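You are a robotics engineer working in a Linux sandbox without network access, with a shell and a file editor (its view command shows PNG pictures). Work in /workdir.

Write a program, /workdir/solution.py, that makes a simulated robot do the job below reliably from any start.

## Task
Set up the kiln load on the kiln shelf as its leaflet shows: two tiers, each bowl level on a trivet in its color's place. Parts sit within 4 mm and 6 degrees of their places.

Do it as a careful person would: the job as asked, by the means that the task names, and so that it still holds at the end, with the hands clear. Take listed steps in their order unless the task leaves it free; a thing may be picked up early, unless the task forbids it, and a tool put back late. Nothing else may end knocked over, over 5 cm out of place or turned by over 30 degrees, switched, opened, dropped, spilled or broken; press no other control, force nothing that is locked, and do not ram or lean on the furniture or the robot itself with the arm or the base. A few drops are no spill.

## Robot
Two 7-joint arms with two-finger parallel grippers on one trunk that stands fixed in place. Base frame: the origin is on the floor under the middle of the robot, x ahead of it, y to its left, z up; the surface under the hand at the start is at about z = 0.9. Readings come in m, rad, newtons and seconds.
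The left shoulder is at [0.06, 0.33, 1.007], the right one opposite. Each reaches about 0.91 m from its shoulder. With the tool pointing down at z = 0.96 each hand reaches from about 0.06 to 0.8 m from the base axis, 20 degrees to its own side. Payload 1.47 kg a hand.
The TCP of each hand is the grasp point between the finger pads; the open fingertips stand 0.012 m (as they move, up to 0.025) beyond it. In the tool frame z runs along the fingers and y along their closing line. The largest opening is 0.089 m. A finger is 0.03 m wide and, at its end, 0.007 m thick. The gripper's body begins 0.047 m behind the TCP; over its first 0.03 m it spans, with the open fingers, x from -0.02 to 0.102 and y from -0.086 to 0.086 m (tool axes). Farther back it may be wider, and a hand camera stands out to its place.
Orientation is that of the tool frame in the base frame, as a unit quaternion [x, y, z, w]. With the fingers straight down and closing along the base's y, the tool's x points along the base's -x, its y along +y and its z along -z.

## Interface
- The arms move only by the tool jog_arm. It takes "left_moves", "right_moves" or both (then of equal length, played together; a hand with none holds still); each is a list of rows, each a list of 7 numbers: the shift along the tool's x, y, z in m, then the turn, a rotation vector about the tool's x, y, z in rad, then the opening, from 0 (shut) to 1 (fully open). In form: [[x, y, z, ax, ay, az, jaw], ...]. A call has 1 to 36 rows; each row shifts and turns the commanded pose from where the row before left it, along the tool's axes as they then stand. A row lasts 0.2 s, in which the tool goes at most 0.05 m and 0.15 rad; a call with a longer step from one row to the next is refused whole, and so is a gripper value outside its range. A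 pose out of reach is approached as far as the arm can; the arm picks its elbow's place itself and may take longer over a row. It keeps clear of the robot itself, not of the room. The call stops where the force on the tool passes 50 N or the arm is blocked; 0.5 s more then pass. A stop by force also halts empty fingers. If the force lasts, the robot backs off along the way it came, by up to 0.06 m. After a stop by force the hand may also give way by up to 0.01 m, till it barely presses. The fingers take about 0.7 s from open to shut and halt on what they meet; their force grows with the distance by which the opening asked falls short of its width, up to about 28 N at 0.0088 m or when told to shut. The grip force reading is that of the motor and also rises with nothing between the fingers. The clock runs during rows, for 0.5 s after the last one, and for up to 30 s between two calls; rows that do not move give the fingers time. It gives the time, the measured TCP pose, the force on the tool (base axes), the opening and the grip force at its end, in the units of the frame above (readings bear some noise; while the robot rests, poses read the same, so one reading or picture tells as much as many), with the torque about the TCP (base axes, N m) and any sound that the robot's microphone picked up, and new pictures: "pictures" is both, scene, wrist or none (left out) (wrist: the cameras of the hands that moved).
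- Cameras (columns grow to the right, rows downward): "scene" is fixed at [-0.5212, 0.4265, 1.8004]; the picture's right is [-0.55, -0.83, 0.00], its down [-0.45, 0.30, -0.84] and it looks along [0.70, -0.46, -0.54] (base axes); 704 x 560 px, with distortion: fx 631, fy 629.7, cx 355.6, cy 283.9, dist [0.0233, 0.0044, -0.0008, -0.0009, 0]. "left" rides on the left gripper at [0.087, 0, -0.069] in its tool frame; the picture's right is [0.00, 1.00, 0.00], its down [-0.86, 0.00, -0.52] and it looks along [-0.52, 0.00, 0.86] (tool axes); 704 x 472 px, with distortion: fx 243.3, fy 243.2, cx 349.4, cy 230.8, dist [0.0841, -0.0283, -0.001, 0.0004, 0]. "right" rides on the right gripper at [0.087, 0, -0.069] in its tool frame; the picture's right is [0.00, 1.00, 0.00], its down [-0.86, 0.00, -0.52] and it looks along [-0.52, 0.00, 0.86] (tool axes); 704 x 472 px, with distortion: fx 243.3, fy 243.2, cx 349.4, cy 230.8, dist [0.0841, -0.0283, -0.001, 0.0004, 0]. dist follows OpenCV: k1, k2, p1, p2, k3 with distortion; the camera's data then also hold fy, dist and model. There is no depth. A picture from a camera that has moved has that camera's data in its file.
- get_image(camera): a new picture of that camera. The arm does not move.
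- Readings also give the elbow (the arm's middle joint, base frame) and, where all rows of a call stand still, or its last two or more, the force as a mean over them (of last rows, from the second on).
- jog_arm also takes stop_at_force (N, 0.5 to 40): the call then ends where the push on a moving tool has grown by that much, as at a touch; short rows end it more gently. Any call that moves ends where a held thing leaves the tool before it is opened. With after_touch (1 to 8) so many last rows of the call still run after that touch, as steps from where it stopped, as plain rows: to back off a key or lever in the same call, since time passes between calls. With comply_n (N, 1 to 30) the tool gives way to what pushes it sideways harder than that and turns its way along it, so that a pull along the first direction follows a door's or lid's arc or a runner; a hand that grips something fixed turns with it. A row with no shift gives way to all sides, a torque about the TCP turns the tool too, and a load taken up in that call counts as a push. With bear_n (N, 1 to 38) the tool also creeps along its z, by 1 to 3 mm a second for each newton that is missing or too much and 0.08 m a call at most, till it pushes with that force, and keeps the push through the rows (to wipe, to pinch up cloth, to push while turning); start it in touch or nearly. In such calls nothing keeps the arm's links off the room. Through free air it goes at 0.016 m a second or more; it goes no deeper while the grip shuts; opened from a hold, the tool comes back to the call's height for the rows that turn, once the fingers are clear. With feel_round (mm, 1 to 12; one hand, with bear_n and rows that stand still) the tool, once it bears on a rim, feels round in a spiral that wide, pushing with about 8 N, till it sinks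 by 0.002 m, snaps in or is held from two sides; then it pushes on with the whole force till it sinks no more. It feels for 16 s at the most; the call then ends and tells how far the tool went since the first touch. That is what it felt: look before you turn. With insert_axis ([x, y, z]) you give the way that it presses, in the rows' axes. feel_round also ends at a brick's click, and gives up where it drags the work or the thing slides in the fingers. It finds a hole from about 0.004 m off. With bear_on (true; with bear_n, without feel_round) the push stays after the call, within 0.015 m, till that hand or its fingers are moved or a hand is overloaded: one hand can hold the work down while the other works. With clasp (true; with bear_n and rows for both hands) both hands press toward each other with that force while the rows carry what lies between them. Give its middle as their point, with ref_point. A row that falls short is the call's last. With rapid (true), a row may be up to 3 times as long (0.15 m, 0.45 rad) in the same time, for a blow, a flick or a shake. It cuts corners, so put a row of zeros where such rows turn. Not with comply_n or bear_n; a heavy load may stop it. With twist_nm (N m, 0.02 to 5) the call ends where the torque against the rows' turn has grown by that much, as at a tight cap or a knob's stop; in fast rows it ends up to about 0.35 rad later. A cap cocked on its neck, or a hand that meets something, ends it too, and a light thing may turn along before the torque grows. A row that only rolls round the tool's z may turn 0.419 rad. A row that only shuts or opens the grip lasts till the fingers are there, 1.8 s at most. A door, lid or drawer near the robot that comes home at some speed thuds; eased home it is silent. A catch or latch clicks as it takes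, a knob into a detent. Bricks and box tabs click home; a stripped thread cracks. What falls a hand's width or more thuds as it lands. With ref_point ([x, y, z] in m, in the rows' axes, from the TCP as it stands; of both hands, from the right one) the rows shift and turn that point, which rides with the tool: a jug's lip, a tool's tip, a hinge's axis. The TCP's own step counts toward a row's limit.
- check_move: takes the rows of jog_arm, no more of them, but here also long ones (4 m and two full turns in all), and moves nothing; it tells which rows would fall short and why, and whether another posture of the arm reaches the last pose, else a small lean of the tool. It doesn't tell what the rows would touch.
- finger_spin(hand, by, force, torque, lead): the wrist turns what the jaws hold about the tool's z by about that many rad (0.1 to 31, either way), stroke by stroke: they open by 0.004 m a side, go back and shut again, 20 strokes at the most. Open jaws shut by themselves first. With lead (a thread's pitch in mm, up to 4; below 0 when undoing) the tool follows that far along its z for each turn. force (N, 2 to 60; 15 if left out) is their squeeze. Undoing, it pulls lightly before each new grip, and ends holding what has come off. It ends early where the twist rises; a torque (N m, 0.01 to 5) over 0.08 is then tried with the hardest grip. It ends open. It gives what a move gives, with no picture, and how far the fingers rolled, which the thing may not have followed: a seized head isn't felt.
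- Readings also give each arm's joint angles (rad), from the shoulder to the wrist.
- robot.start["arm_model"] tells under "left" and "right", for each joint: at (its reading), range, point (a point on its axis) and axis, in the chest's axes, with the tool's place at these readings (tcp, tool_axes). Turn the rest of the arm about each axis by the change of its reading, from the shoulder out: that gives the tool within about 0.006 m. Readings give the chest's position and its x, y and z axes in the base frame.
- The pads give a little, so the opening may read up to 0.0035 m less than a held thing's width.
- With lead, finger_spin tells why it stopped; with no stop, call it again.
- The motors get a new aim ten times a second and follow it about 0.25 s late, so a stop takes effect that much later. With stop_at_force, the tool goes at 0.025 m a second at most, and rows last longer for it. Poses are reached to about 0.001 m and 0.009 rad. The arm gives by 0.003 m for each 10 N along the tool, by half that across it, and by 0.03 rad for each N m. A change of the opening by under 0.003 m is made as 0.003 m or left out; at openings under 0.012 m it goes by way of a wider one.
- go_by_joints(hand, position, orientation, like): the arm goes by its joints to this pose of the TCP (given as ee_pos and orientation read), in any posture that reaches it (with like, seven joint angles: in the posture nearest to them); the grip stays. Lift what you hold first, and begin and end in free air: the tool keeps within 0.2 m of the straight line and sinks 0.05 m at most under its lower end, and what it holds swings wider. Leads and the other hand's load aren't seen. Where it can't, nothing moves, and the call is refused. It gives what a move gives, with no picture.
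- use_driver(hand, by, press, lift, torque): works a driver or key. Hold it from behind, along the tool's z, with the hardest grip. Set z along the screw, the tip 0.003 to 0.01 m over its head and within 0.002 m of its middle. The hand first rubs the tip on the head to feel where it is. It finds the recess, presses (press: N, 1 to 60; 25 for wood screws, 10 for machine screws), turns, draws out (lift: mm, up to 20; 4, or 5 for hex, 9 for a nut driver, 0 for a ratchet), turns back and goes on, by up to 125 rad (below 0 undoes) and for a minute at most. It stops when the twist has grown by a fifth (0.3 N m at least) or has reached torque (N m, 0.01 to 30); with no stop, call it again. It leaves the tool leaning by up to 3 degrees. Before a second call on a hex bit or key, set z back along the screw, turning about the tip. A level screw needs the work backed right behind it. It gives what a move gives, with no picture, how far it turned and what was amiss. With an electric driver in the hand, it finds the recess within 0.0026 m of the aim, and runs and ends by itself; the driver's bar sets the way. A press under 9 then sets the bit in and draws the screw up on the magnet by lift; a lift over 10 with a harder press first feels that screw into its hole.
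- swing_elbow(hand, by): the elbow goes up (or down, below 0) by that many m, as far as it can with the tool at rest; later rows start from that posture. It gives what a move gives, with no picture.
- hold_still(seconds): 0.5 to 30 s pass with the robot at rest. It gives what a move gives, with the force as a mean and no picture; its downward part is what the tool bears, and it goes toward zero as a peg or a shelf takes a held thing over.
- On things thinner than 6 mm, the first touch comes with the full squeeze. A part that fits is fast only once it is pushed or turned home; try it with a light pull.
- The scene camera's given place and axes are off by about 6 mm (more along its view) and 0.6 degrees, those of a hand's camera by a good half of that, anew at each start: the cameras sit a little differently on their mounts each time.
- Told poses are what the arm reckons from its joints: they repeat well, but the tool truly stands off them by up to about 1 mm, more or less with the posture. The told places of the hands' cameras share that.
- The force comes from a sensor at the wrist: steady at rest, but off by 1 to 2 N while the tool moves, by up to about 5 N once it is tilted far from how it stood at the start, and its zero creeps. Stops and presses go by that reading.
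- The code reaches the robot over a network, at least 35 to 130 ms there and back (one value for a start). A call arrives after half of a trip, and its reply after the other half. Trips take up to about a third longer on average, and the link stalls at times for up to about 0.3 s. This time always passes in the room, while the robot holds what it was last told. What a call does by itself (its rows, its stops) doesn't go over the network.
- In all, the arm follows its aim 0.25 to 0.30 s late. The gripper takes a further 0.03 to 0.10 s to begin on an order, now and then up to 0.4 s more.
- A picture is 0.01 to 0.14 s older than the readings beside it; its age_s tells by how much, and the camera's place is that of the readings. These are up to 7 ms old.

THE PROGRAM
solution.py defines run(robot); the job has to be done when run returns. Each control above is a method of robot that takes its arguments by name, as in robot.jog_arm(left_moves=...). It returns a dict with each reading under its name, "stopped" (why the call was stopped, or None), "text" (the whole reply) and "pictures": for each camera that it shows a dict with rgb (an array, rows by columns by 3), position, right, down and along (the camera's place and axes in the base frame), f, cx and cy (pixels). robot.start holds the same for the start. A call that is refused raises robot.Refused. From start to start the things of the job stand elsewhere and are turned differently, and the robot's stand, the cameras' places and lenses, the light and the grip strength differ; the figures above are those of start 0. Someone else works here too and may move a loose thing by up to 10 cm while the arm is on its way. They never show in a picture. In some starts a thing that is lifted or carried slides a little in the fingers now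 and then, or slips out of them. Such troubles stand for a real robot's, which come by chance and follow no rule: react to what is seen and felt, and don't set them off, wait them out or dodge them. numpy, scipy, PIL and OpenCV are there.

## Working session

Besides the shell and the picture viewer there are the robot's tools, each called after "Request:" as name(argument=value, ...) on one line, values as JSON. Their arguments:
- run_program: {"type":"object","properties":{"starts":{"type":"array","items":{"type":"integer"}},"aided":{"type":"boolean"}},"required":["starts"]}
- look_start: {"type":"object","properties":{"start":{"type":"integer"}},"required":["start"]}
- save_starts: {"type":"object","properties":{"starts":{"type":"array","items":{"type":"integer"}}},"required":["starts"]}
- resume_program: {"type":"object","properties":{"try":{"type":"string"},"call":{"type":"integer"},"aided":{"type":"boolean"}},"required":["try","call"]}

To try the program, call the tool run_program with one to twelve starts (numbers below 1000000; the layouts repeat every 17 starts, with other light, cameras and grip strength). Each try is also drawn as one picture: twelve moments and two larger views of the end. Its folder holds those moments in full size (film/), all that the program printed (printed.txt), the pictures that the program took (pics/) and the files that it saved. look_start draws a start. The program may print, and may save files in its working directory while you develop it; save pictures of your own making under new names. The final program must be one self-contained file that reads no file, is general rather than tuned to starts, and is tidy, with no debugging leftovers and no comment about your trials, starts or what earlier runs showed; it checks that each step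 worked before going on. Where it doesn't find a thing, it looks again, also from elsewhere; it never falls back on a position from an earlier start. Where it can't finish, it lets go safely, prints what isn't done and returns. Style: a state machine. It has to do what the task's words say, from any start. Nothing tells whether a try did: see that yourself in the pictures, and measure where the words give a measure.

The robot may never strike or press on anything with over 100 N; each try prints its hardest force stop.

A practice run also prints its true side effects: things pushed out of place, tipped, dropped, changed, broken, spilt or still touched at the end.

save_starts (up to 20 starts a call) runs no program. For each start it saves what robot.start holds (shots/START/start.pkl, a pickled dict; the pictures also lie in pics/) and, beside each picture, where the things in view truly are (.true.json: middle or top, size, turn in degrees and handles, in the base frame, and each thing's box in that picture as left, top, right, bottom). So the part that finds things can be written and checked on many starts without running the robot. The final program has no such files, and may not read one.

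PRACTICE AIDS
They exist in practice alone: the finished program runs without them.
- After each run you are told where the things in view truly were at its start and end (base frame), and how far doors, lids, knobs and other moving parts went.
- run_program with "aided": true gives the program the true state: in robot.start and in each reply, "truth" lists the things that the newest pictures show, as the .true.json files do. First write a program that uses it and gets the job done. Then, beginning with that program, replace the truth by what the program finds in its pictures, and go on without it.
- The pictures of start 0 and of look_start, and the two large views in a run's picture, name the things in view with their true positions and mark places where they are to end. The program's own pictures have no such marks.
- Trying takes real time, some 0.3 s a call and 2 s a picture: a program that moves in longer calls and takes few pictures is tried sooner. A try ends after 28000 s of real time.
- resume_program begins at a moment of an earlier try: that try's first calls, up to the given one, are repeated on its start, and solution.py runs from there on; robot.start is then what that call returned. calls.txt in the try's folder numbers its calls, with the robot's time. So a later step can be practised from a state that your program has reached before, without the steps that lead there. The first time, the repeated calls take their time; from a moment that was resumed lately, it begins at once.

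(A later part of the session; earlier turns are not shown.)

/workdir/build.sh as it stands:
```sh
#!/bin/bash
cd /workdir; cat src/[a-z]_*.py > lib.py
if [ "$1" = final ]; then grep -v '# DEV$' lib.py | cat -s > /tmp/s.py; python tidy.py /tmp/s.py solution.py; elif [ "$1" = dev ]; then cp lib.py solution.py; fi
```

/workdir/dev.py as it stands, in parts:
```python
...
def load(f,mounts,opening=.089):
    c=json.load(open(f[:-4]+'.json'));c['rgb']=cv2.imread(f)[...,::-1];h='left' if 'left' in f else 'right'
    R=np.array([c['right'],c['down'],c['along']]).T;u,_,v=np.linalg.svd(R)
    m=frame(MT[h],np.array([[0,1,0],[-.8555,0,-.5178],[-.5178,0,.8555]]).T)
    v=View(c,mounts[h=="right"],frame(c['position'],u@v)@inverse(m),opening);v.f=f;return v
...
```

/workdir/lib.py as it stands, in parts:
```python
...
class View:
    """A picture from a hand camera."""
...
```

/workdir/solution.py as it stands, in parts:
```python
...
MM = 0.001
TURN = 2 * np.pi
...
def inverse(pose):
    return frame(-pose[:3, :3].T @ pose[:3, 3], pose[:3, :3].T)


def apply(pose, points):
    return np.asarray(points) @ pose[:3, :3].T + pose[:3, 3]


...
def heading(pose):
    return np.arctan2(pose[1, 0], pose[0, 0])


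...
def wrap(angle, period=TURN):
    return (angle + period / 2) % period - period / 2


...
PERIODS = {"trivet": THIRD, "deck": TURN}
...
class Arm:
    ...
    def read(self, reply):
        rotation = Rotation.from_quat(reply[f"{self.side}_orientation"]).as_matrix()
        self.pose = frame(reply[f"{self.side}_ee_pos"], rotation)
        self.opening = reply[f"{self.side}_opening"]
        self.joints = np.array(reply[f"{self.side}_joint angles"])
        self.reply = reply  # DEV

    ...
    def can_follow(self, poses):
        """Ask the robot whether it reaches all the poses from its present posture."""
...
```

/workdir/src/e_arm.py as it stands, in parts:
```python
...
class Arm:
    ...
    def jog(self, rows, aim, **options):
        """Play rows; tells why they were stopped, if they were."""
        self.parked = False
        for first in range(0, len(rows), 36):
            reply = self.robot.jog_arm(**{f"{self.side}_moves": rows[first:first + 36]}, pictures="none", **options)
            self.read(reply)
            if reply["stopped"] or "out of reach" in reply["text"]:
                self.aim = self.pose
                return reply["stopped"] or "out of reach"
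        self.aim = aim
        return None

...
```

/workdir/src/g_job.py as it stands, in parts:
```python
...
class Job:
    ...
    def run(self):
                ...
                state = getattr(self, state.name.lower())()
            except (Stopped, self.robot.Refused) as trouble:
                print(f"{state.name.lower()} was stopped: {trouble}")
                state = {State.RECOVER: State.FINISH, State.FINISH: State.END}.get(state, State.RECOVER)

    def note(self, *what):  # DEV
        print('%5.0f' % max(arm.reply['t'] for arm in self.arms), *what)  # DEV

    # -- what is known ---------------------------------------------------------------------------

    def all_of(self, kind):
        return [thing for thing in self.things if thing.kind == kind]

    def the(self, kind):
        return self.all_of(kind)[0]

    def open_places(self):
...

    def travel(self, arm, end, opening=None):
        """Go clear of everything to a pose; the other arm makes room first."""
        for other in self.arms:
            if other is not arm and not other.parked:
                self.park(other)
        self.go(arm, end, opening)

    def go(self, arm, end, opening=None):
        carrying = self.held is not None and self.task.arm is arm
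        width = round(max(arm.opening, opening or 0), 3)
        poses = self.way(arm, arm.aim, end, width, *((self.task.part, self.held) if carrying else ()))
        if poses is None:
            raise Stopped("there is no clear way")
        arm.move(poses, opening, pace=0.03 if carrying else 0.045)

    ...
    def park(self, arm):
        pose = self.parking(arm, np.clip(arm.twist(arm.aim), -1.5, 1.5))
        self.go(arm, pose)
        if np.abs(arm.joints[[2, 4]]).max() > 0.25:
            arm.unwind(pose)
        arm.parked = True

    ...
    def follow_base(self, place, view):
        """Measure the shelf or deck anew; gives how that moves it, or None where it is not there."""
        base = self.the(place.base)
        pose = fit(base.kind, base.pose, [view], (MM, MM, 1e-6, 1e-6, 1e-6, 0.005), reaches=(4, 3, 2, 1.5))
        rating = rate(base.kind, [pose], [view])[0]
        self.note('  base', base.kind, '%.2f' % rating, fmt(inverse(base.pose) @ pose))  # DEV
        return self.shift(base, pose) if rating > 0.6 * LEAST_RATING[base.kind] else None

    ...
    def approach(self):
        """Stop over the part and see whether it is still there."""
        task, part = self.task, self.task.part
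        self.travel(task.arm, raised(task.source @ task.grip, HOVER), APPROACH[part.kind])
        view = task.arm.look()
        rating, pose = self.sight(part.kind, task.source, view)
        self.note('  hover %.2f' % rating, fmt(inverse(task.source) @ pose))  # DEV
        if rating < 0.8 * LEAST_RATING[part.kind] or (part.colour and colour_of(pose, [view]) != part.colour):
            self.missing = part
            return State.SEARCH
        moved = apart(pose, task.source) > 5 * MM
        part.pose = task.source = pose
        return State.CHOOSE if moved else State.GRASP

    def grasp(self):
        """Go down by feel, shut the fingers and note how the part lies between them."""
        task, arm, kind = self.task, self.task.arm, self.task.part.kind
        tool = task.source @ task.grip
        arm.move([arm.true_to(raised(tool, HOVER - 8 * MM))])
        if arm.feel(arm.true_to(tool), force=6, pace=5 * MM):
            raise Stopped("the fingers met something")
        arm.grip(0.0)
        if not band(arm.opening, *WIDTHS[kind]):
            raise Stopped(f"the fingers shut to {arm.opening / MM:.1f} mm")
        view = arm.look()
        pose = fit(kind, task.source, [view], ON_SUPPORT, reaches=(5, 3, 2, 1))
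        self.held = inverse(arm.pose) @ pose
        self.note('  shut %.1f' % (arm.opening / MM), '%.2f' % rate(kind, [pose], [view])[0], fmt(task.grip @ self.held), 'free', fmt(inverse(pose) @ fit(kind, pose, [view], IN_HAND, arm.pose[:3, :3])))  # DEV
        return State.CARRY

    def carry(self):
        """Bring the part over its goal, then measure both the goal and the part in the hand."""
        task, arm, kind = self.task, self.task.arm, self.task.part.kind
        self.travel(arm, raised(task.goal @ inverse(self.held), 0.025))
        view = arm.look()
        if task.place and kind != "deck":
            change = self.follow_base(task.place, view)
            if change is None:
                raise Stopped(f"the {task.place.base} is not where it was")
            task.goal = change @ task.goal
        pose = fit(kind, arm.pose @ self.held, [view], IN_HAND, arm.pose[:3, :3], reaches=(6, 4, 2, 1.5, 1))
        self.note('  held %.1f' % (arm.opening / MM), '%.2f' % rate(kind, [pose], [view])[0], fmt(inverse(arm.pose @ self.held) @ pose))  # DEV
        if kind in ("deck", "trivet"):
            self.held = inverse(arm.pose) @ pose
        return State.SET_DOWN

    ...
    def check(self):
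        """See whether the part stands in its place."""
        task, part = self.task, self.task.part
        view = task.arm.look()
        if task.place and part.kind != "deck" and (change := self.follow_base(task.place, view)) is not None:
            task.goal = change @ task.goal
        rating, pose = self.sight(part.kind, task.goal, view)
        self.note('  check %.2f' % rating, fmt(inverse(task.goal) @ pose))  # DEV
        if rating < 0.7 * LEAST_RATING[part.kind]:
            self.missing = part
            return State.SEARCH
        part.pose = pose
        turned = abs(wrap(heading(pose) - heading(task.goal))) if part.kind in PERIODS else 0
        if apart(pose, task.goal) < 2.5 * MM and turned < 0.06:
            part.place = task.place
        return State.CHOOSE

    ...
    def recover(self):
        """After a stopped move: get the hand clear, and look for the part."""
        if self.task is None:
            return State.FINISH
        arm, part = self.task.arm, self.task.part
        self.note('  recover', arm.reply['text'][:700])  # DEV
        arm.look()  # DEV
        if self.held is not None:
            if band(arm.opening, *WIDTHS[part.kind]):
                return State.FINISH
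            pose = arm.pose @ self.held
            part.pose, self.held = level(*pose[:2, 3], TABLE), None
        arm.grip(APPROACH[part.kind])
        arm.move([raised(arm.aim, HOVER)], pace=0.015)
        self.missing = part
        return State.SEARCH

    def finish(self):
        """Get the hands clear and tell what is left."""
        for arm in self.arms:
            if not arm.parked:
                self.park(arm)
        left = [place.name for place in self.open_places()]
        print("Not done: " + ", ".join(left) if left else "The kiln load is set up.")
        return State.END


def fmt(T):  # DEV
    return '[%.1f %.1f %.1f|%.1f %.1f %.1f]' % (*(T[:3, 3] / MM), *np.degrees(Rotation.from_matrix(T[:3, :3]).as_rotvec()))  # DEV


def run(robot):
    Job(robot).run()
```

```bash
cd /workdir && grep -v 'check:' runs/011_start0/printed.txt | cut -c1-220 | head -150; echo ------; grep -v 'check:' runs/011_start1/printed.txt | cut -c1-300
```

```text
   66 22 things [[4.1, -0.5, -4.6, -1.8, 2.0, -2.7], [1.0, 3.8, -3.9, -5.7, 2.9, -0.4]]
   66 trivet for the red bowl right cost 0.1 [0.259 0.162] pitch 0.00 rel -0.0
   80   hover 0.87 [-0.7 0.6 0.0|0.0 0.0 -0.2]
   84   shut 1.6 0.85 [-1.2 -0.4 -0.1|-0.0 0.3 0.0] free [-0.7 -0.0 0.9|0.0 1.6 -0.1]
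   88   base shelf 0.80 [0.0 0.9 0.0|0.0 0.0 -0.0]
   88   held 1.6 0.84 [-0.7 0.0 2.0|-0.0 1.4 -0.0]
   93   touch True [-0.1 0.1 1.2|-0.0 0.3 0.0] [0.3, -0.2, 0.6]
   96   base shelf 0.84 [-0.0 -0.1 0.0|-0.0 0.0 0.0]
   96   check 0.84 [0.3 0.5 0.0|-0.0 0.0 -0.3]
   96 trivet for the yellow bowl right cost 0.1 [0.33  0.136] pitch 0.00 rel -0.0
   99   hover 0.86 [-1.0 -0.0 0.0|0.0 -0.0 -0.0]
  103   shut 1.6 0.80 [-0.7 -0.7 0.1|0.0 -0.0 -0.6] free [-0.3 -0.0 0.7|0.0 -0.2 0.0]
  107   base shelf 0.74 [-0.4 -0.4 0.0|-0.0 0.0 -0.1]
  107   held 1.6 0.84 [-0.6 0.4 1.8|-0.1 1.7 0.1]
  112   touch True [0.0 -0.7 1.3|0.1 -0.3 0.3] [0.2, 0.0, 0.9]
  115   base shelf 0.74 [0.2 0.1 0.0|-0.0 0.0 0.0]
  115   check 0.84 [0.6 -0.5 -0.0|0.0 -0.0 0.6]
  115 trivet for the green bowl right cost 0.1 [0.274 0.039] pitch 0.00 rel -0.0
  118   hover 0.03 [8.8 1.8 0.0|0.0 0.0 -0.3]
  134   found 0.72 [0.282 0.094 0.9  ] from [0.274 0.039 0.9  ]
  134 trivet for the green bowl right cost 0.2 [0.282 0.094] pitch 0.00 rel -0.0
  138   hover 0.84 [-0.4 -0.7 0.0|-0.0 0.0 0.6]
  143   shut 1.6 0.74 [-0.9 -0.5 0.6|-0.1 -0.0 -0.2] free [-0.8 0.1 1.3|-0.1 1.3 0.1]
  147   base shelf 0.73 [0.8 0.4 0.0|-0.0 -0.0 0.2]
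  147   held 1.6 0.84 [-1.0 0.1 2.0|0.0 1.9 -0.0]
  152   touch True [-0.5 -0.2 1.3|0.1 0.4 -0.0] [0.4, 0.2, 0.1]
  154   base shelf 0.75 [-0.0 -0.1 0.0|-0.0 -0.0 0.0]
  154   check 0.83 [0.0 0.2 -0.0|0.0 0.0 0.2]
  154 trivet for the blue bowl right cost 0.5 [0.271 0.33 ] pitch -0.15 rel -0.0
  159   hover 0.85 [-2.1 -0.4 -0.0|0.0 0.0 -0.8]
  163   shut 1.6 0.84 [-0.1 -0.2 0.1|0.1 -0.2 0.0] free [-0.5 0.0 1.0|0.1 2.5 -0.1]
  168   base shelf 0.72 [-1.1 -0.7 0.0|-0.0 0.0 -0.4]
  168   held 1.6 0.84 [-0.4 -0.1 1.9|0.1 2.7 -0.1]
  172   touch True [-0.9 0.5 2.0|-0.1 0.2 -0.1] [0.1, 0.0, 0.5]
  175   base shelf 0.78 [0.3 0.1 0.0|-0.0 -0.0 0.1]
  175   check 0.81 [0.0 0.7 0.0|0.0 -0.0 0.4]
  175 red bowl right cost 0.7 [ 0.582 -0.423] pitch 0.00 rel -0.0
  180   hover 0.77 [-1.5 -1.1 0.0|-0.0 -0.0 -0.0]
  184   shut 43.2 0.69 [-0.6 0.3 -0.5|-0.3 -0.0 -0.3] free [-0.0 -0.4 0.6|-0.1 -0.7 -0.0]
  190   base shelf 0.68 [0.5 -1.4 0.0|-0.0 -0.0 -0.1]
  190   held 43.2 0.74 [0.2 -0.8 1.4|0.0 -1.5 -0.0]
  195   touch True [-0.3 0.9 -1.0|-0.1 0.1 -0.3] [0.3, 0.1, 0.5]
  198   base shelf 0.85 [-0.6 0.1 0.0|-0.0 -0.0 0.0]
  198   check 0.79 [0.9 -0.4 0.0|-0.0 -0.0 -0.0]
  198 yellow bowl right cost 1.6 [ 0.64  -0.205] pitch 0.00 rel -0.0
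  202   hover 0.73 [-1.3 0.3 -0.0|0.0 0.0 -0.0]
  206   shut 43.5 0.68 [0.1 0.6 -0.2|-0.1 0.5 0.1] free [-0.2 -0.2 0.0|0.0 0.9 0.0]
  211   base shelf 0.77 [-0.4 0.3 0.0|0.0 -0.0 0.2]
  211   held 43.5 0.73 [-0.6 -1.1 0.7|0.1 -2.0 -0.0]
  216   touch True [0.3 0.0 -0.8|0.1 -0.1 0.0] [0.4, 0.1, 0.5]
  219   base shelf 0.87 [0.2 0.2 0.0|0.0 -0.0 0.1]
  219   check 0.65 [-0.6 -1.3 0.0|-0.0 -0.0 -0.0]
  219 green bowl right cost 0.2 [ 0.277 -0.058] pitch 0.00 rel -0.0
  223   hover 0.71 [-0.2 -1.2 -0.0|-0.0 -0.0 0.0]
  228   shut 43.5 0.67 [1.1 -0.5 -0.1|0.2 -0.1 -0.2] free [0.1 0.2 -0.2|0.1 0.4 -0.0]
  231   base shelf 0.56 [0.9 1.4 0.0|-0.0 0.0 0.0]
  231   held 43.5 0.70 [-1.1 0.2 0.9|-0.0 -2.0 0.0]
  237   touch True [-0.9 0.2 -1.3|0.3 0.2 0.1] [0.6, -0.1, 0.3]
  240   base shelf 0.76 [0.2 0.0 0.0|-0.0 -0.0 -0.1]
  240   check 0.75 [-3.2 0.5 0.0|-0.0 -0.0 0.0]
  240 green bowl right cost 0.1 [0.403 0.026] pitch 0.00 rel -0.0
  242   hover 0.79 [-0.1 0.3 0.0|0.0 -0.0 0.0]
  247   shut 42.9 0.68 [-0.2 0.7 -0.4|0.1 0.1 -0.2] free [0.0 -0.5 -0.2|0.0 0.8 -0.0]
  248   base shelf 0.56 [0.0 0.1 0.0|-0.0 -0.0 0.0]
  248   held 42.9 0.69 [-0.4 -0.7 0.5|0.2 -1.7 0.0]
  254   touch True [-1.1 0.5 -0.2|-0.3 0.5 0.1] [0.2, 0.3, 0.2]
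  256   base shelf 0.79 [-0.0 -0.0 0.0|-0.0 0.0 -0.0]
  256   check 0.75 [-1.4 -0.3 0.0|0.0 -0.0 0.0]
  256 blue bowl right cost 0.8 [ 0.646 -0.336] pitch 0.00 rel -0.0
  261   hover 0.70 [-2.1 0.9 -0.0|-0.0 -0.0 -0.0]
  265   shut 43.5 0.67 [0.6 -1.3 -0.3|0.2 0.1 0.1] free [-0.1 0.6 0.4|-0.2 -1.5 -0.0]
  270   base shelf 0.79 [-1.2 -0.8 0.0|0.0 0.0 0.1]
  270   held 43.5 0.74 [-0.1 0.6 0.7|-0.1 -1.3 0.0]
  276   touch True [0.4 0.3 -0.6|-0.1 -0.0 0.2] [0.1, 0.3, 0.2]
  278   base shelf 0.84 [0.2 -0.4 0.0|0.0 -0.0 -0.0]
  278   check 0.76 [-0.4 1.0 -0.0|-0.0 0.0 -0.0]
  278 back left post right cost 0.1 [ 0.622 -0.263] pitch 0.00 rel -0.0
  285   hover 0.69 [-0.7 -1.6 -0.0|-0.0 -0.0 0.0]
  289   shut 21.6 0.67 [-0.5 -0.7 -0.0|-0.5 0.1 -0.2] free [0.8 0.2 -0.6|0.2 -0.2 -0.0]
  294   base shelf 0.65 [0.3 0.7 0.0|-0.0 0.0 -0.1]
  294   held 21.6 0.72 [1.2 0.4 -0.0|0.2 -0.9 -0.0]
  300   touch True [-0.0 0.5 0.1|0.1 -0.5 -0.0] [0.2, 0.4, 0.4]
  303   base shelf 0.69 [-0.3 0.3 0.0|-0.0 0.0 -0.1]
  303   check 0.71 [0.5 0.7 -0.0|0.0 -0.0 -0.0]
  303 back right post right cost 0.1 [0.414 0.171] pitch 0.00 rel -0.0
  306   hover 0.62 [-0.3 0.3 -0.0|0.0 -0.0 -0.0]
  310   shut 21.3 0.60 [-0.2 -0.4 -0.2|0.4 0.0 -0.5] free [1.7 0.1 -0.6|0.1 -1.1 0.0]
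  315   base shelf 0.75 [-0.4 -0.7 0.0|-0.0 0.0 -0.0]
  315   held 21.3 0.59 [1.5 0.3 -0.5|-0.1 -0.5 0.0]
  321   touch True [-0.2 -0.4 0.6|-0.0 0.1 0.2] [0.7, 0.1, 0.6]
  324   base shelf 0.73 [0.2 0.1 -0.0|-0.0 -0.0 0.1]
  324   check 0.61 [0.3 -0.6 -0.0|0.0 -0.0 -0.0]
  324 front left post right cost 0.3 [0.589 0.08 ] pitch -0.15 rel -0.0
  328   hover 0.58 [0.4 0.4 -0.0|0.0 -0.0 0.0]
  332   shut 21.9 0.64 [-0.9 -0.1 -0.2|0.1 0.4 -0.0] free [0.7 0.1 -0.8|0.2 -0.1 0.0]
  337   base shelf 0.60 [0.8 0.0 0.0|0.0 -0.0 -0.1]
  337   held 21.9 0.68 [1.4 -0.2 -1.0|0.2 -0.6 0.0]
  343   touch True [-0.8 0.5 0.7|0.2 -0.1 -0.2] [0.5, 0.5, 0.0]
  346   base shelf 0.72 [-0.1 -0.2 0.0|-0.0 -0.0 0.1]
  346   check 0.68 [0.1 0.7 -0.0|0.0 0.0 -0.0]
  346 front right post right cost 0.5 [0.489 0.203] pitch -0.15 rel -0.0
  351   hover 0.63 [-0.7 0.8 -0.0|0.0 -0.0 0.0]
  355   shut 21.9 0.68 [-0.1 -0.4 -0.0|0.1 -0.1 -0.1] free [1.4 0.1 -1.5|0.4 -0.2 0.0]
  360   base shelf 0.72 [-0.2 0.4 0.0|-0.0 -0.0 -0.1]
  360   held 21.9 0.67 [1.6 0.3 -0.8|0.2 -0.9 0.0]
  365   touch True [-0.0 0.2 4.0|-0.1 0.1 0.0] [0.2, 0.9, -0.2]
  368   base shelf 0.72 [0.0 -0.2 0.0|-0.0 -0.0 -0.0]
  368   check 0.60 [0.2 0.3 -0.0|0.0 0.0 -0.0]
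  368 deck right cost 0.0 [ 0.485 -0.22 ] pitch 0.00 rel -2.4
  371   hover 0.76 [-0.8 1.5 0.1|-0.0 -0.0 -0.1]
  375   shut 13.5 0.77 [0.2 0.3 0.4|0.0 -0.4 0.3] free [-0.0 0.1 0.1|-0.3 0.0 0.0]
carry was stopped: stopped in row 4 (right hand): the held thing left the tool; the commanded pose is now the measured one
  376   recover t: 376.4
left_ee_pos: [0.3, 0.5204, 1.1403]
left_orientation: [0.473, 0.881, 0.0, -0.001]
left_wrist_force: [-0.2, 0.3, 0.3]
left_ft_torque: [-0.06, -0.04, 0.01]
left_opening: 0.0888
left_grip_force: 0.0
left_joint angles: [-0.674, -0.541, 0.002, 2.04, 0.0, 1.642, 1.485]
left_elbow: [-0.023, 0.264, 1.2851]
right_ee_pos: [0.4794, -0.1938, 1.0192]
right_orientation: [0.926, 0.376, -0.003, 0.0]
right_wrist_force: [0.3, 0.0, 0.0]
right_ft_torque: [0.0, 0.05, -0.01]
right_opening: 0.0
right_grip_force: 23.0
right_joint angles: [0.082, -0.122, 0.22, 2.019, 0.028, 1.246, -0.482]
right_elbow: [0.074, -0.317, 1.304]
right joints allow a turn about the tool's z of: [3.491, -2.618]
chest position: [0.0
  395   found 0.55 [ 0.486 -0.218  0.9  ] from [ 0.479 -0.194  0.9  ]
  395 deck right cost 0.1 [ 0.486 -0.218] pitch 0.00 rel 1.6
  399   hover 0.71 [0.2 -0.1 0.0|0.0 0.0 -0.1]
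  403   shut 14.0 0.71 [0.8 0.3 -0.0|0.2 -0.1 0.3] free [0.1 0.0 0.2|0.2 0.1 0.0]
  407   held 14.0 0.72 [-0.2 -0.1 0.0|0.1 0.2 0.0]
  413   touch True [0.5 -0.0 0.1|0.1 0.3 -0.4] [0.4, -0.2, -2.8]
  415   check 0.68 [0.6 -0.5 -0.1|-0.0 0.0 -0.2]
  415 trivet for the orange bowl right cost 0.6 [0.565 0.173] pitch -0.15 rel -0.0
  421   hover 0.86 [-0.3 -0.1 -0.0|0.0 0.0 -0.7]
  425   shut 1.6 0.85 [0.2 -0.4 0.5|0.0 -0.1 -0.2] free [-0.4 0.0 0.8|0.0 2.4 -0.0]
  429   base deck 0.77 [-1.2 1.2 0.0|-0.0 0.0 -0.0]
  429   held 1.6 0.86 [-0.4 0.1 1.5|-0.0 2.0 -0.0]
  433   touch True [-0.3 0.4 2.6|0.2 0.0 -0.0] [0.2, -0.1, 0.3]
  436   base deck 0.76 [0.0 -0.2 0.0|-0.0 0.0 -0.0]
  436   check 0.86 [0.6 0.3 0.0|0.0 0.0 0.1]
  436 trivet for the purple bowl left cost 0.4 [0.566 0.334] pitch 0.00 rel -0.0
  447   hover 0.86 [1.1 0.4 0.0|-0.0 0.0 -0.1]
  451   shut 1.6 0.82 [1.2 -0.2 0.7|0.3 -0.3 -0.1] free [-0.8 0.2 1.1|-0.2 0.0 0.1]
  456   base deck 0.83 [0.6 1.3 0.0|-0.0 -0.0 0.4]
------
   67 22 things [[2.9, -4.6, 0.8, 1.8, 1.0, -1.7], [1.9, 3.5, -3.7, -5.9, 3.0, 1.2]]
   67 trivet for the red bowl right cost 0.1 [0.484 0.036] pitch 0.00 rel -0.0
   81   hover 0.83 [0.0 0.6 0.0|0.0 -0.0 0.1]
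   85   shut 1.7 0.74 [0.4 0.6 -0.7|0.3 -0.2 1.0] free [-1.0 -0.1 1.6|0.1 1.9 -0.2]
   90   base shelf 0.84 [0.1 0.5 0.0|0.0 0.0 0.0]
   90   held 1.7 0.86 [-1.0 -0.0 2.0|0.2 2.1 -0.2]
   95   touch True [-0.5 0.9 1.5|0.1 -0.1 0.0] [-0.2, 0.1, 0.9]
   98   base shelf 0.84 [-0.0 0.0 0.0|-0.0 0.0 -0.0]
   98   check 0.86 [0.1 0.9 0.0|-0.0 -0.0 -0.7]
   98 trivet for the yellow bowl right cost 0.1 [0.425 0.169] pitch 0.00 rel -0.0
  102   hover 0.87 [-0.3 0.7 0.0|-0.0 -0.0 0.6]
  106   shut 1.7 0.86 [-0.1 0.6 0.8|0.2 0.1 -0.3] free [-0.9 0.1 1.2|-0.1 2.7 0.1]
  111   base shelf 0.79 [-0.0 0.1 0.0|-0.0 0.0 -0.1]
  111   held 1.7 0.85 [-1.1 0.1 1.8|-0.1 2.3 0.1]
  116   touch True [0.1 -0.1 1.0|0.1 0.2 0.1] [-0.2, -0.4, 1.1]
  119   base shelf 0.77 [-0.2 0.0 0.0|-0.0 0.0 -0.0]
  119   check 0.86 [0.9 0.0 0.0|0.0 0.0 0.3]
  119 trivet for the green bowl left cost 0.5 [0.502 0.363] pitch 0.00 rel -0.0
  132   hover 0.84 [1.1 0.2 0.0|0.0 0.0 -1.0]
  136   shut 1.7 0.80 [0.8 0.6 -0.1|0.3 -0.0 -0.6] free [-1.2 0.2 1.6|-0.2 0.1 0.2]
  143   base shelf 0.85 [-1.2 0.3 0.0|0.0 -0.0 -0.0]
  143   held 1.7 0.81 [-1.6 0.2 1.6|-0.3 2.6 0.2]
  148   touch True [-0.4 -0.1 1.2|-0.1 0.1 0.2] [-0.1, 0.0, 1.0]
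  150   base shelf 0.86 [0.2 0.1 0.0|0.0 -0.0 -0.0]
  150   check 0.78 [0.2 0.0 0.0|-0.0 0.0 0.4]
  150 trivet for the blue bowl left cost 0.8 [0.693 0.09 ] pitch 0.00 rel -0.0
  154   hover 0.88 [1.4 0.4 0.0|-0.0 0.0 -0.5]
  159   shut 1.7 0.83 [0.5 0.9 -0.1|-0.2 -0.1 0.3] free [-1.4 -0.2 1.5|0.2 2.8 -0.2]
  163   base shelf 0.67 [0.7 -0.8 0.0|-0.0 -0.0 -0.0]
  163   held 1.7 0.81 [-1.2 -0.1 2.0|0.1 2.7 -0.0]
  168   touch True [-0.1 0.2 1.7|-0.2 0.1 0.2] [-0.3, 0.3, 0.7]
  171   base shelf 0.76 [0.1 0.1 0.0|-0.0 -0.0 0.2]
  171   check 0.86 [0.8 0.0 0.0|0.0 0.0 0.1]
there is no way to bring the red bowl to its place
Not done: red bowl, yellow bowl, green bowl, blue bowl, back left post, back right post, front left post, front right post, deck, trivet for the orange bowl, trivet for the purple bowl, trivet for the white bowl, orange bowl, purple bowl, white bowl
```

```bash
cd /workdir && cat dev.py fake.py t11.py; ls runs; ls runs/011_start8 runs/011_start8/pics | head -40
```

```text
import json,glob,time,sys,os,pickle
from lib import *
np.set_printoptions(precision=4,suppress=True,linewidth=200)
MT={'left':[.085,-.0008,-.069],'right':[.0867,-.0007,-.0692]}
def load(f,mounts,opening=.089):
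    c=json.load(open(f[:-4]+'.json'));c['rgb']=cv2.imread(f)[...,::-1];h='left' if 'left' in f else 'right'
    R=np.array([c['right'],c['down'],c['along']]).T;u,_,v=np.linalg.svd(R)
    m=frame(MT[h],np.array([[0,1,0],[-.8555,0,-.5178],[-.5178,0,.8555]]).T)
    v=View(c,mounts[h=="right"],frame(c['position'],u@v)@inverse(m),opening);v.f=f;return v
def survey(n):
    d='runs/%s_start%d/pics/'%('008' if n<9 else '009',n);mounts=[Camera(),Camera()]
    return [load(f,mounts) for f in sorted(glob.glob(d+'*t.png')) if '/000' not in f],mounts
def truth(n):
    T={}
    for f in glob.glob('shots/%d/pics/*.true.json'%n):
        for t in json.load(open(f))['things']:T[(t['name'],tuple(t['centre']))]=t
    out=[]
    for t in T.values():
        k=t['name'].split()[-1];y=np.radians(t['yaw']+90);c=np.array(t['centre'])
        if k=='trivet':c[:2]-=.0063*np.array([np.cos(y),np.sin(y)])
        out.append((k,t['name'].split()[0],level(c[0],c[1],.9,y)))
    return out
def draw(v,items,scale=1):
    im=cv2.resize(np.uint8(v.rgb[...,::-1]),None,fx=scale,fy=scale,interpolation=cv2.INTER_CUBIC)
    for k,T in items:
        e=outline_in(v,k,T);p=v.project(apply(T,e[:,:3]))
        if len(p):
          for q,s in zip(p,v.sees(p)):
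            if abs(q).max()<3000:cv2.circle(im,tuple(np.int32(((q+.5)*scale-.5)*16)),10,(0,255,0) if s else (0,0,255),-1,16,4)
    return im
def tile(ims,cols,f='v.png'):
    h=max(i.shape[0] for i in ims);w=max(i.shape[1] for i in ims)
    ims=[cv2.copyMakeBorder(i,0,h-i.shape[0],0,w-i.shape[1],0) for i in ims]
    while len(ims)%cols:ims.append(ims[0]*0)
    cv2.imwrite(f,np.vstack([np.hstack(ims[i:i+cols]) for i in range(0,len(ims),cols)]))
def calsurvey(n):
    sh,m=pickle.load(open('cal.pkl','rb'))[n];vs,mounts=survey(n)
    for a,b in zip(mounts,m):a.mount=b.copy()
    for v in vs:v.update()
    return vs,sh
from dev import *
class Fake:
    class Refused(Exception):pass
    def __init__(s,n):s.start=pickle.load(open('shots/%d/start.pkl'%n,'rb'))
    def check_move(s,**k):return {'text':'ok'}
def world(n):
    vs,_=survey(n);job=Job(Fake(n))
    for v in vs:v.camera=job.arms['right' in v.f].camera;v.update()
    assert job.note_shelf(vs);job.note_loose(vs);return job
if __name__=='__main__':
  W={}
  for n in range(17):
    t=time.time();job=world(n);W[n]=job.things;print(n,len(job.things),'%.1f'%(time.time()-t))
  pickle.dump(W,open('worlds.pkl','wb'))
from fake import *
from collections import Counter
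W=pickle.load(open('worlds.pkl','rb'))
for n in map(int,sys.argv[1:]) if sys.argv[1:] else range(17):
    job=Job(Fake(n));job.things=W[n];t0=time.time();job.note=lambda *a:None
    if len(job.things)<22:print(n,Counter(t.kind for t in job.things))
    for a in job.arms:a.aim=job.parking(a,0);a.parked=True
    job.spots=[t.pose for t in job.things if t.kind in COUNTS]
    out=[]
    while job.open_places():
        pl=job.open_places()[0]
        s=job.choose()
        if s is not State.APPROACH:
            out.append('FAIL '+pl.name)
            c=[p for p in job.all_of(pl.kind) if p.place is None and p.colour==pl.colour]
            if not c:break
            c[0].pose=job.goal_of(pl);c[0].place=pl;continue
        t=job.task;t.part.pose=t.goal;t.part.place=t.place
        pit=np.arcsin((t.grip[:3, 2] @ [np.cos(tool_yaw(t.grip)), np.sin(tool_yaw(t.grip)), 0]))
        out.append('%s%s%.1f%s%s'%(pl.kind[0],t.arm.side[0].upper(),t.cost,'(%.2f)'%pit if abs(pit)>.01 else '','r' if pl.kind=='trivet' and abs(tool_yaw(t.grip))>1 else ''))
        for a in job.arms:
            a.parked=a is not t.arm;a.aim=job.parking(a,0) if a.parked else raised(t.goal@t.grip,HOVER)
    print(n,' '.join(out),'%.0fs'%(time.time()-t0))
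002_start8
003_start8
004_start8
005_start8
006_start8
007_start8
008_start0
008_start1
008_start2
008_start3
008_start4
008_start5
008_start6
008_start7
008_start8
009_start10
009_start11
009_start12
009_start13
009_start14
009_start15
009_start16
009_start9
011_start0
011_start1
011_start8
runs/011_start8:
calls.txt
film
film.png
pics
printed.txt
solution.py

runs/011_start8/pics:
000_left.json
000_left.png
000_right.json
000_right.png
000_scene.json
000_scene.png
005_left.json
005_left.png
008_left.json
008_left.png
010_left.json
010_left.png
013_left.json
013_left.png
015_left.json
015_left.png
018_left.json
018_left.png
020_left.json
020_left.png
026_right.json
026_right.png
028_right.json
028_right.png
031_right.json
031_right.png
033_right.json
033_right.png
036_right.json
036_right.png
039_right.json
```

```bash
cd /workdir && python - <<'E'
import json,glob
f=sorted(glob.glob('shots/8/pics/*.true.json'))[0]
d=json.load(open(f));print({k:(v if k!='things' else v[:3]) for k,v in d.items()})
E
python - <<'E'
import re
s=open('/workdir/src/g_job.py').read()
s=s.replace('''    def travel(self, arm, end, opening=None):
        """Go clear of everything to a pose; the other arm makes room first."""
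        for other in self.arms:
            if other is not arm and not other.parked:
                self.park(other)
        self.go(arm, end, opening)
''','''    def make_room(self, arm):
        for other in self.arms:
            if other is not arm and not other.parked:
                self.park(other)

    def travel(self, arm, end, opening=None):
        """Go clear of everything to a pose; the other arm makes room first."""
        self.make_room(arm)
        self.go(arm, end, opening)
''')
s=s.replace('''                continue
            if arm.can_follow(''','''                continue
            self.make_room(arm)
            if arm.can_follow(''')
s=s.replace('''    # -- what is known''','''    def true(self, arm, kind, pose):  # DEV
        ts = [t for t in (arm.reply.get('truth') or []) if t['name'].split()[-1] == kind]  # DEV
        if not ts: return ''  # DEV
        c = apply(pose, [{'trivet': .0063}.get(kind, 0), 0, {'trivet': .009, 'bowl': .009, 'post': .0275, 'deck': .02, 'shelf': .007}[kind]])  # DEV
        t = min(ts, key=lambda t: np.linalg.norm(np.array(t['centre']) - c))  # DEV
        y = np.radians(t['yaw'] + 90); p = np.array(t['centre'])  # DEV
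        if kind == 'trivet': p[:2] -= .0063 * np.array([np.cos(y), np.sin(y)])  # DEV
        return 'T<%.1f %.1f %.1f|%.1f %s>' % (*(MM ** -1 * pose[:3, :3].T @ (p - pose[:3, 3])), np.degrees(wrap(y - heading(pose), PERIODS.get(kind, TURN))), {k: v for k, v in t.items() if k not in ('name', 'centre', 'yaw', 'box', 'size', 'handles')} or '')  # DEV

    # -- what is known''')
s=s.replace("fmt(inverse(task.source) @ pose))  # DEV","fmt(inverse(task.source) @ pose), self.true(task.arm, part.kind, pose))  # DEV")
s=s.replace("IN_HAND, arm.pose[:3, :3])))  # DEV","IN_HAND, arm.pose[:3, :3])), self.true(arm, kind, pose))  # DEV")
s=s.replace("fmt(inverse(arm.pose @ self.held) @ pose))  # DEV","fmt(inverse(arm.pose @ self.held) @ pose), self.true(arm, kind, arm.pose @ self.held))  # DEV")
s=s.replace("fmt(inverse(task.goal) @ pose))  # DEV","fmt(inverse(task.goal) @ pose), self.true(task.arm, part.kind, pose))  # DEV")
s=s.replace("fmt(inverse(base.pose) @ pose))  # DEV","fmt(inverse(base.pose) @ pose), self.true(self.task.arm, base.kind, pose))  # DEV")
s=s.replace("arm.reply['text'][:700]","np.round(arm.pose[:3, 3], 3), arm.opening")
s=s.replace("def run(robot):\n","def run(robot):\n")
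s=s.replace('''        left = [place.name''','''        print('.' * 10 + '\\n' * 60)  # DEV
        left = [place.name''')
open('/workdir/src/g_job.py','w').write(s)
E
./build.sh dev; grep -n "truth" -r runs/00[2-7]*/solution.py | head -5
```

```text
{'time_s': 0.0, 'things': [{'name': 'kiln shelf', 'centre': [0.415, 0.005, 0.907], 'size': [0.18, 0.18, 0.014], 'yaw': -90.0, 'tilt': 0, 'foot_top_z': [0.9, 0.914], 'box': [45, 84, 262, 234]}, {'name': 'kiln post', 'centre': [0.436, 0.178, 0.927], 'size': [0.022, 0.022, 0.055], 'yaw': -172.0, 'tilt': 0, 'foot_top_z': [0.9, 0.955], 'box': [299, 178, 322, 211]}, {'name': 'kiln post', 'centre': [0.287, -0.098, 0.927], 'size': [0.022, 0.022, 0.055], 'yaw': -122.0, 'tilt': 0, 'foot_top_z': [0.9, 0.955], 'box': [-36, 17, 38, 64]}]}
runs/003_start8/solution.py:28:    print(robot.start.get('truth'))
runs/003_start8/solution.py:43:    print(o.get('truth'))
```

```bash
cd /workdir && python - <<'E'
s=open('/workdir/src/g_job.py').read()
a=s.index("        return 'T<");b=s.index("\n",a)
s=s[:a]+"        p[2] = t['foot_top_z'][0]; return 'T<%.1f %.1f %.1f|%.1f t%d>' % (*(MM ** -1 * pose[:3, :3].T @ (p - pose[:3, 3])), np.degrees(wrap(y - heading(pose), PERIODS.get(kind, TURN))), t['tilt'])  # DEV"+s[b:]
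s=s.replace("ts = [t for t in (arm.reply.get('truth') or [])","tr = arm.reply.get('truth') or []; tr = tr['things'] if isinstance(tr, dict) else tr  # DEV\n        ts = [t for t in tr")
open('/workdir/src/g_job.py','w').write(s)
s=open('/workdir/src/e_arm.py').read()
s=s.replace('''            self.read(reply)
        return View(''','''            self.read(reply)
        self.reply = {**self.reply, 'truth': reply.get('truth')}  # DEV
        return View(''')
open('/workdir/src/e_arm.py','w').write(s)
E
./build.sh dev; head -c 600 runs/003_start8/printed.txt
```

```text
[{'name': 'kiln shelf', 'centre': [0.415, 0.005, 0.907], 'size': [0.18, 0.18, 0.014], 'yaw': -90.0, 'tilt': 0, 'foot_top_z': [0.9, 0.914]}, {'name': 'kiln post', 'centre': [0.436, 0.178, 0.927], 'size': [0.022, 0.022, 0.055], 'yaw': -172.0, 'tilt': 0, 'foot_top_z': [0.9, 0.955]}, {'name': 'kiln post', 'centre': [0.287, -0.098, 0.927], 'size': [0.022, 0.022, 0.055], 'yaw': -122.0, 'tilt': 0, 'foot_top_z': [0.9, 0.955]}, {'name': 'kiln post', 'centre': [0.581, 0.05, 0.927], 'size': [0.022, 0.022, 0.055], 'yaw': -62.0, 'tilt': 0, 'foot_top_z': [0.9, 0.955]}, {'name': 'kiln post', 'centre': [0.593
```

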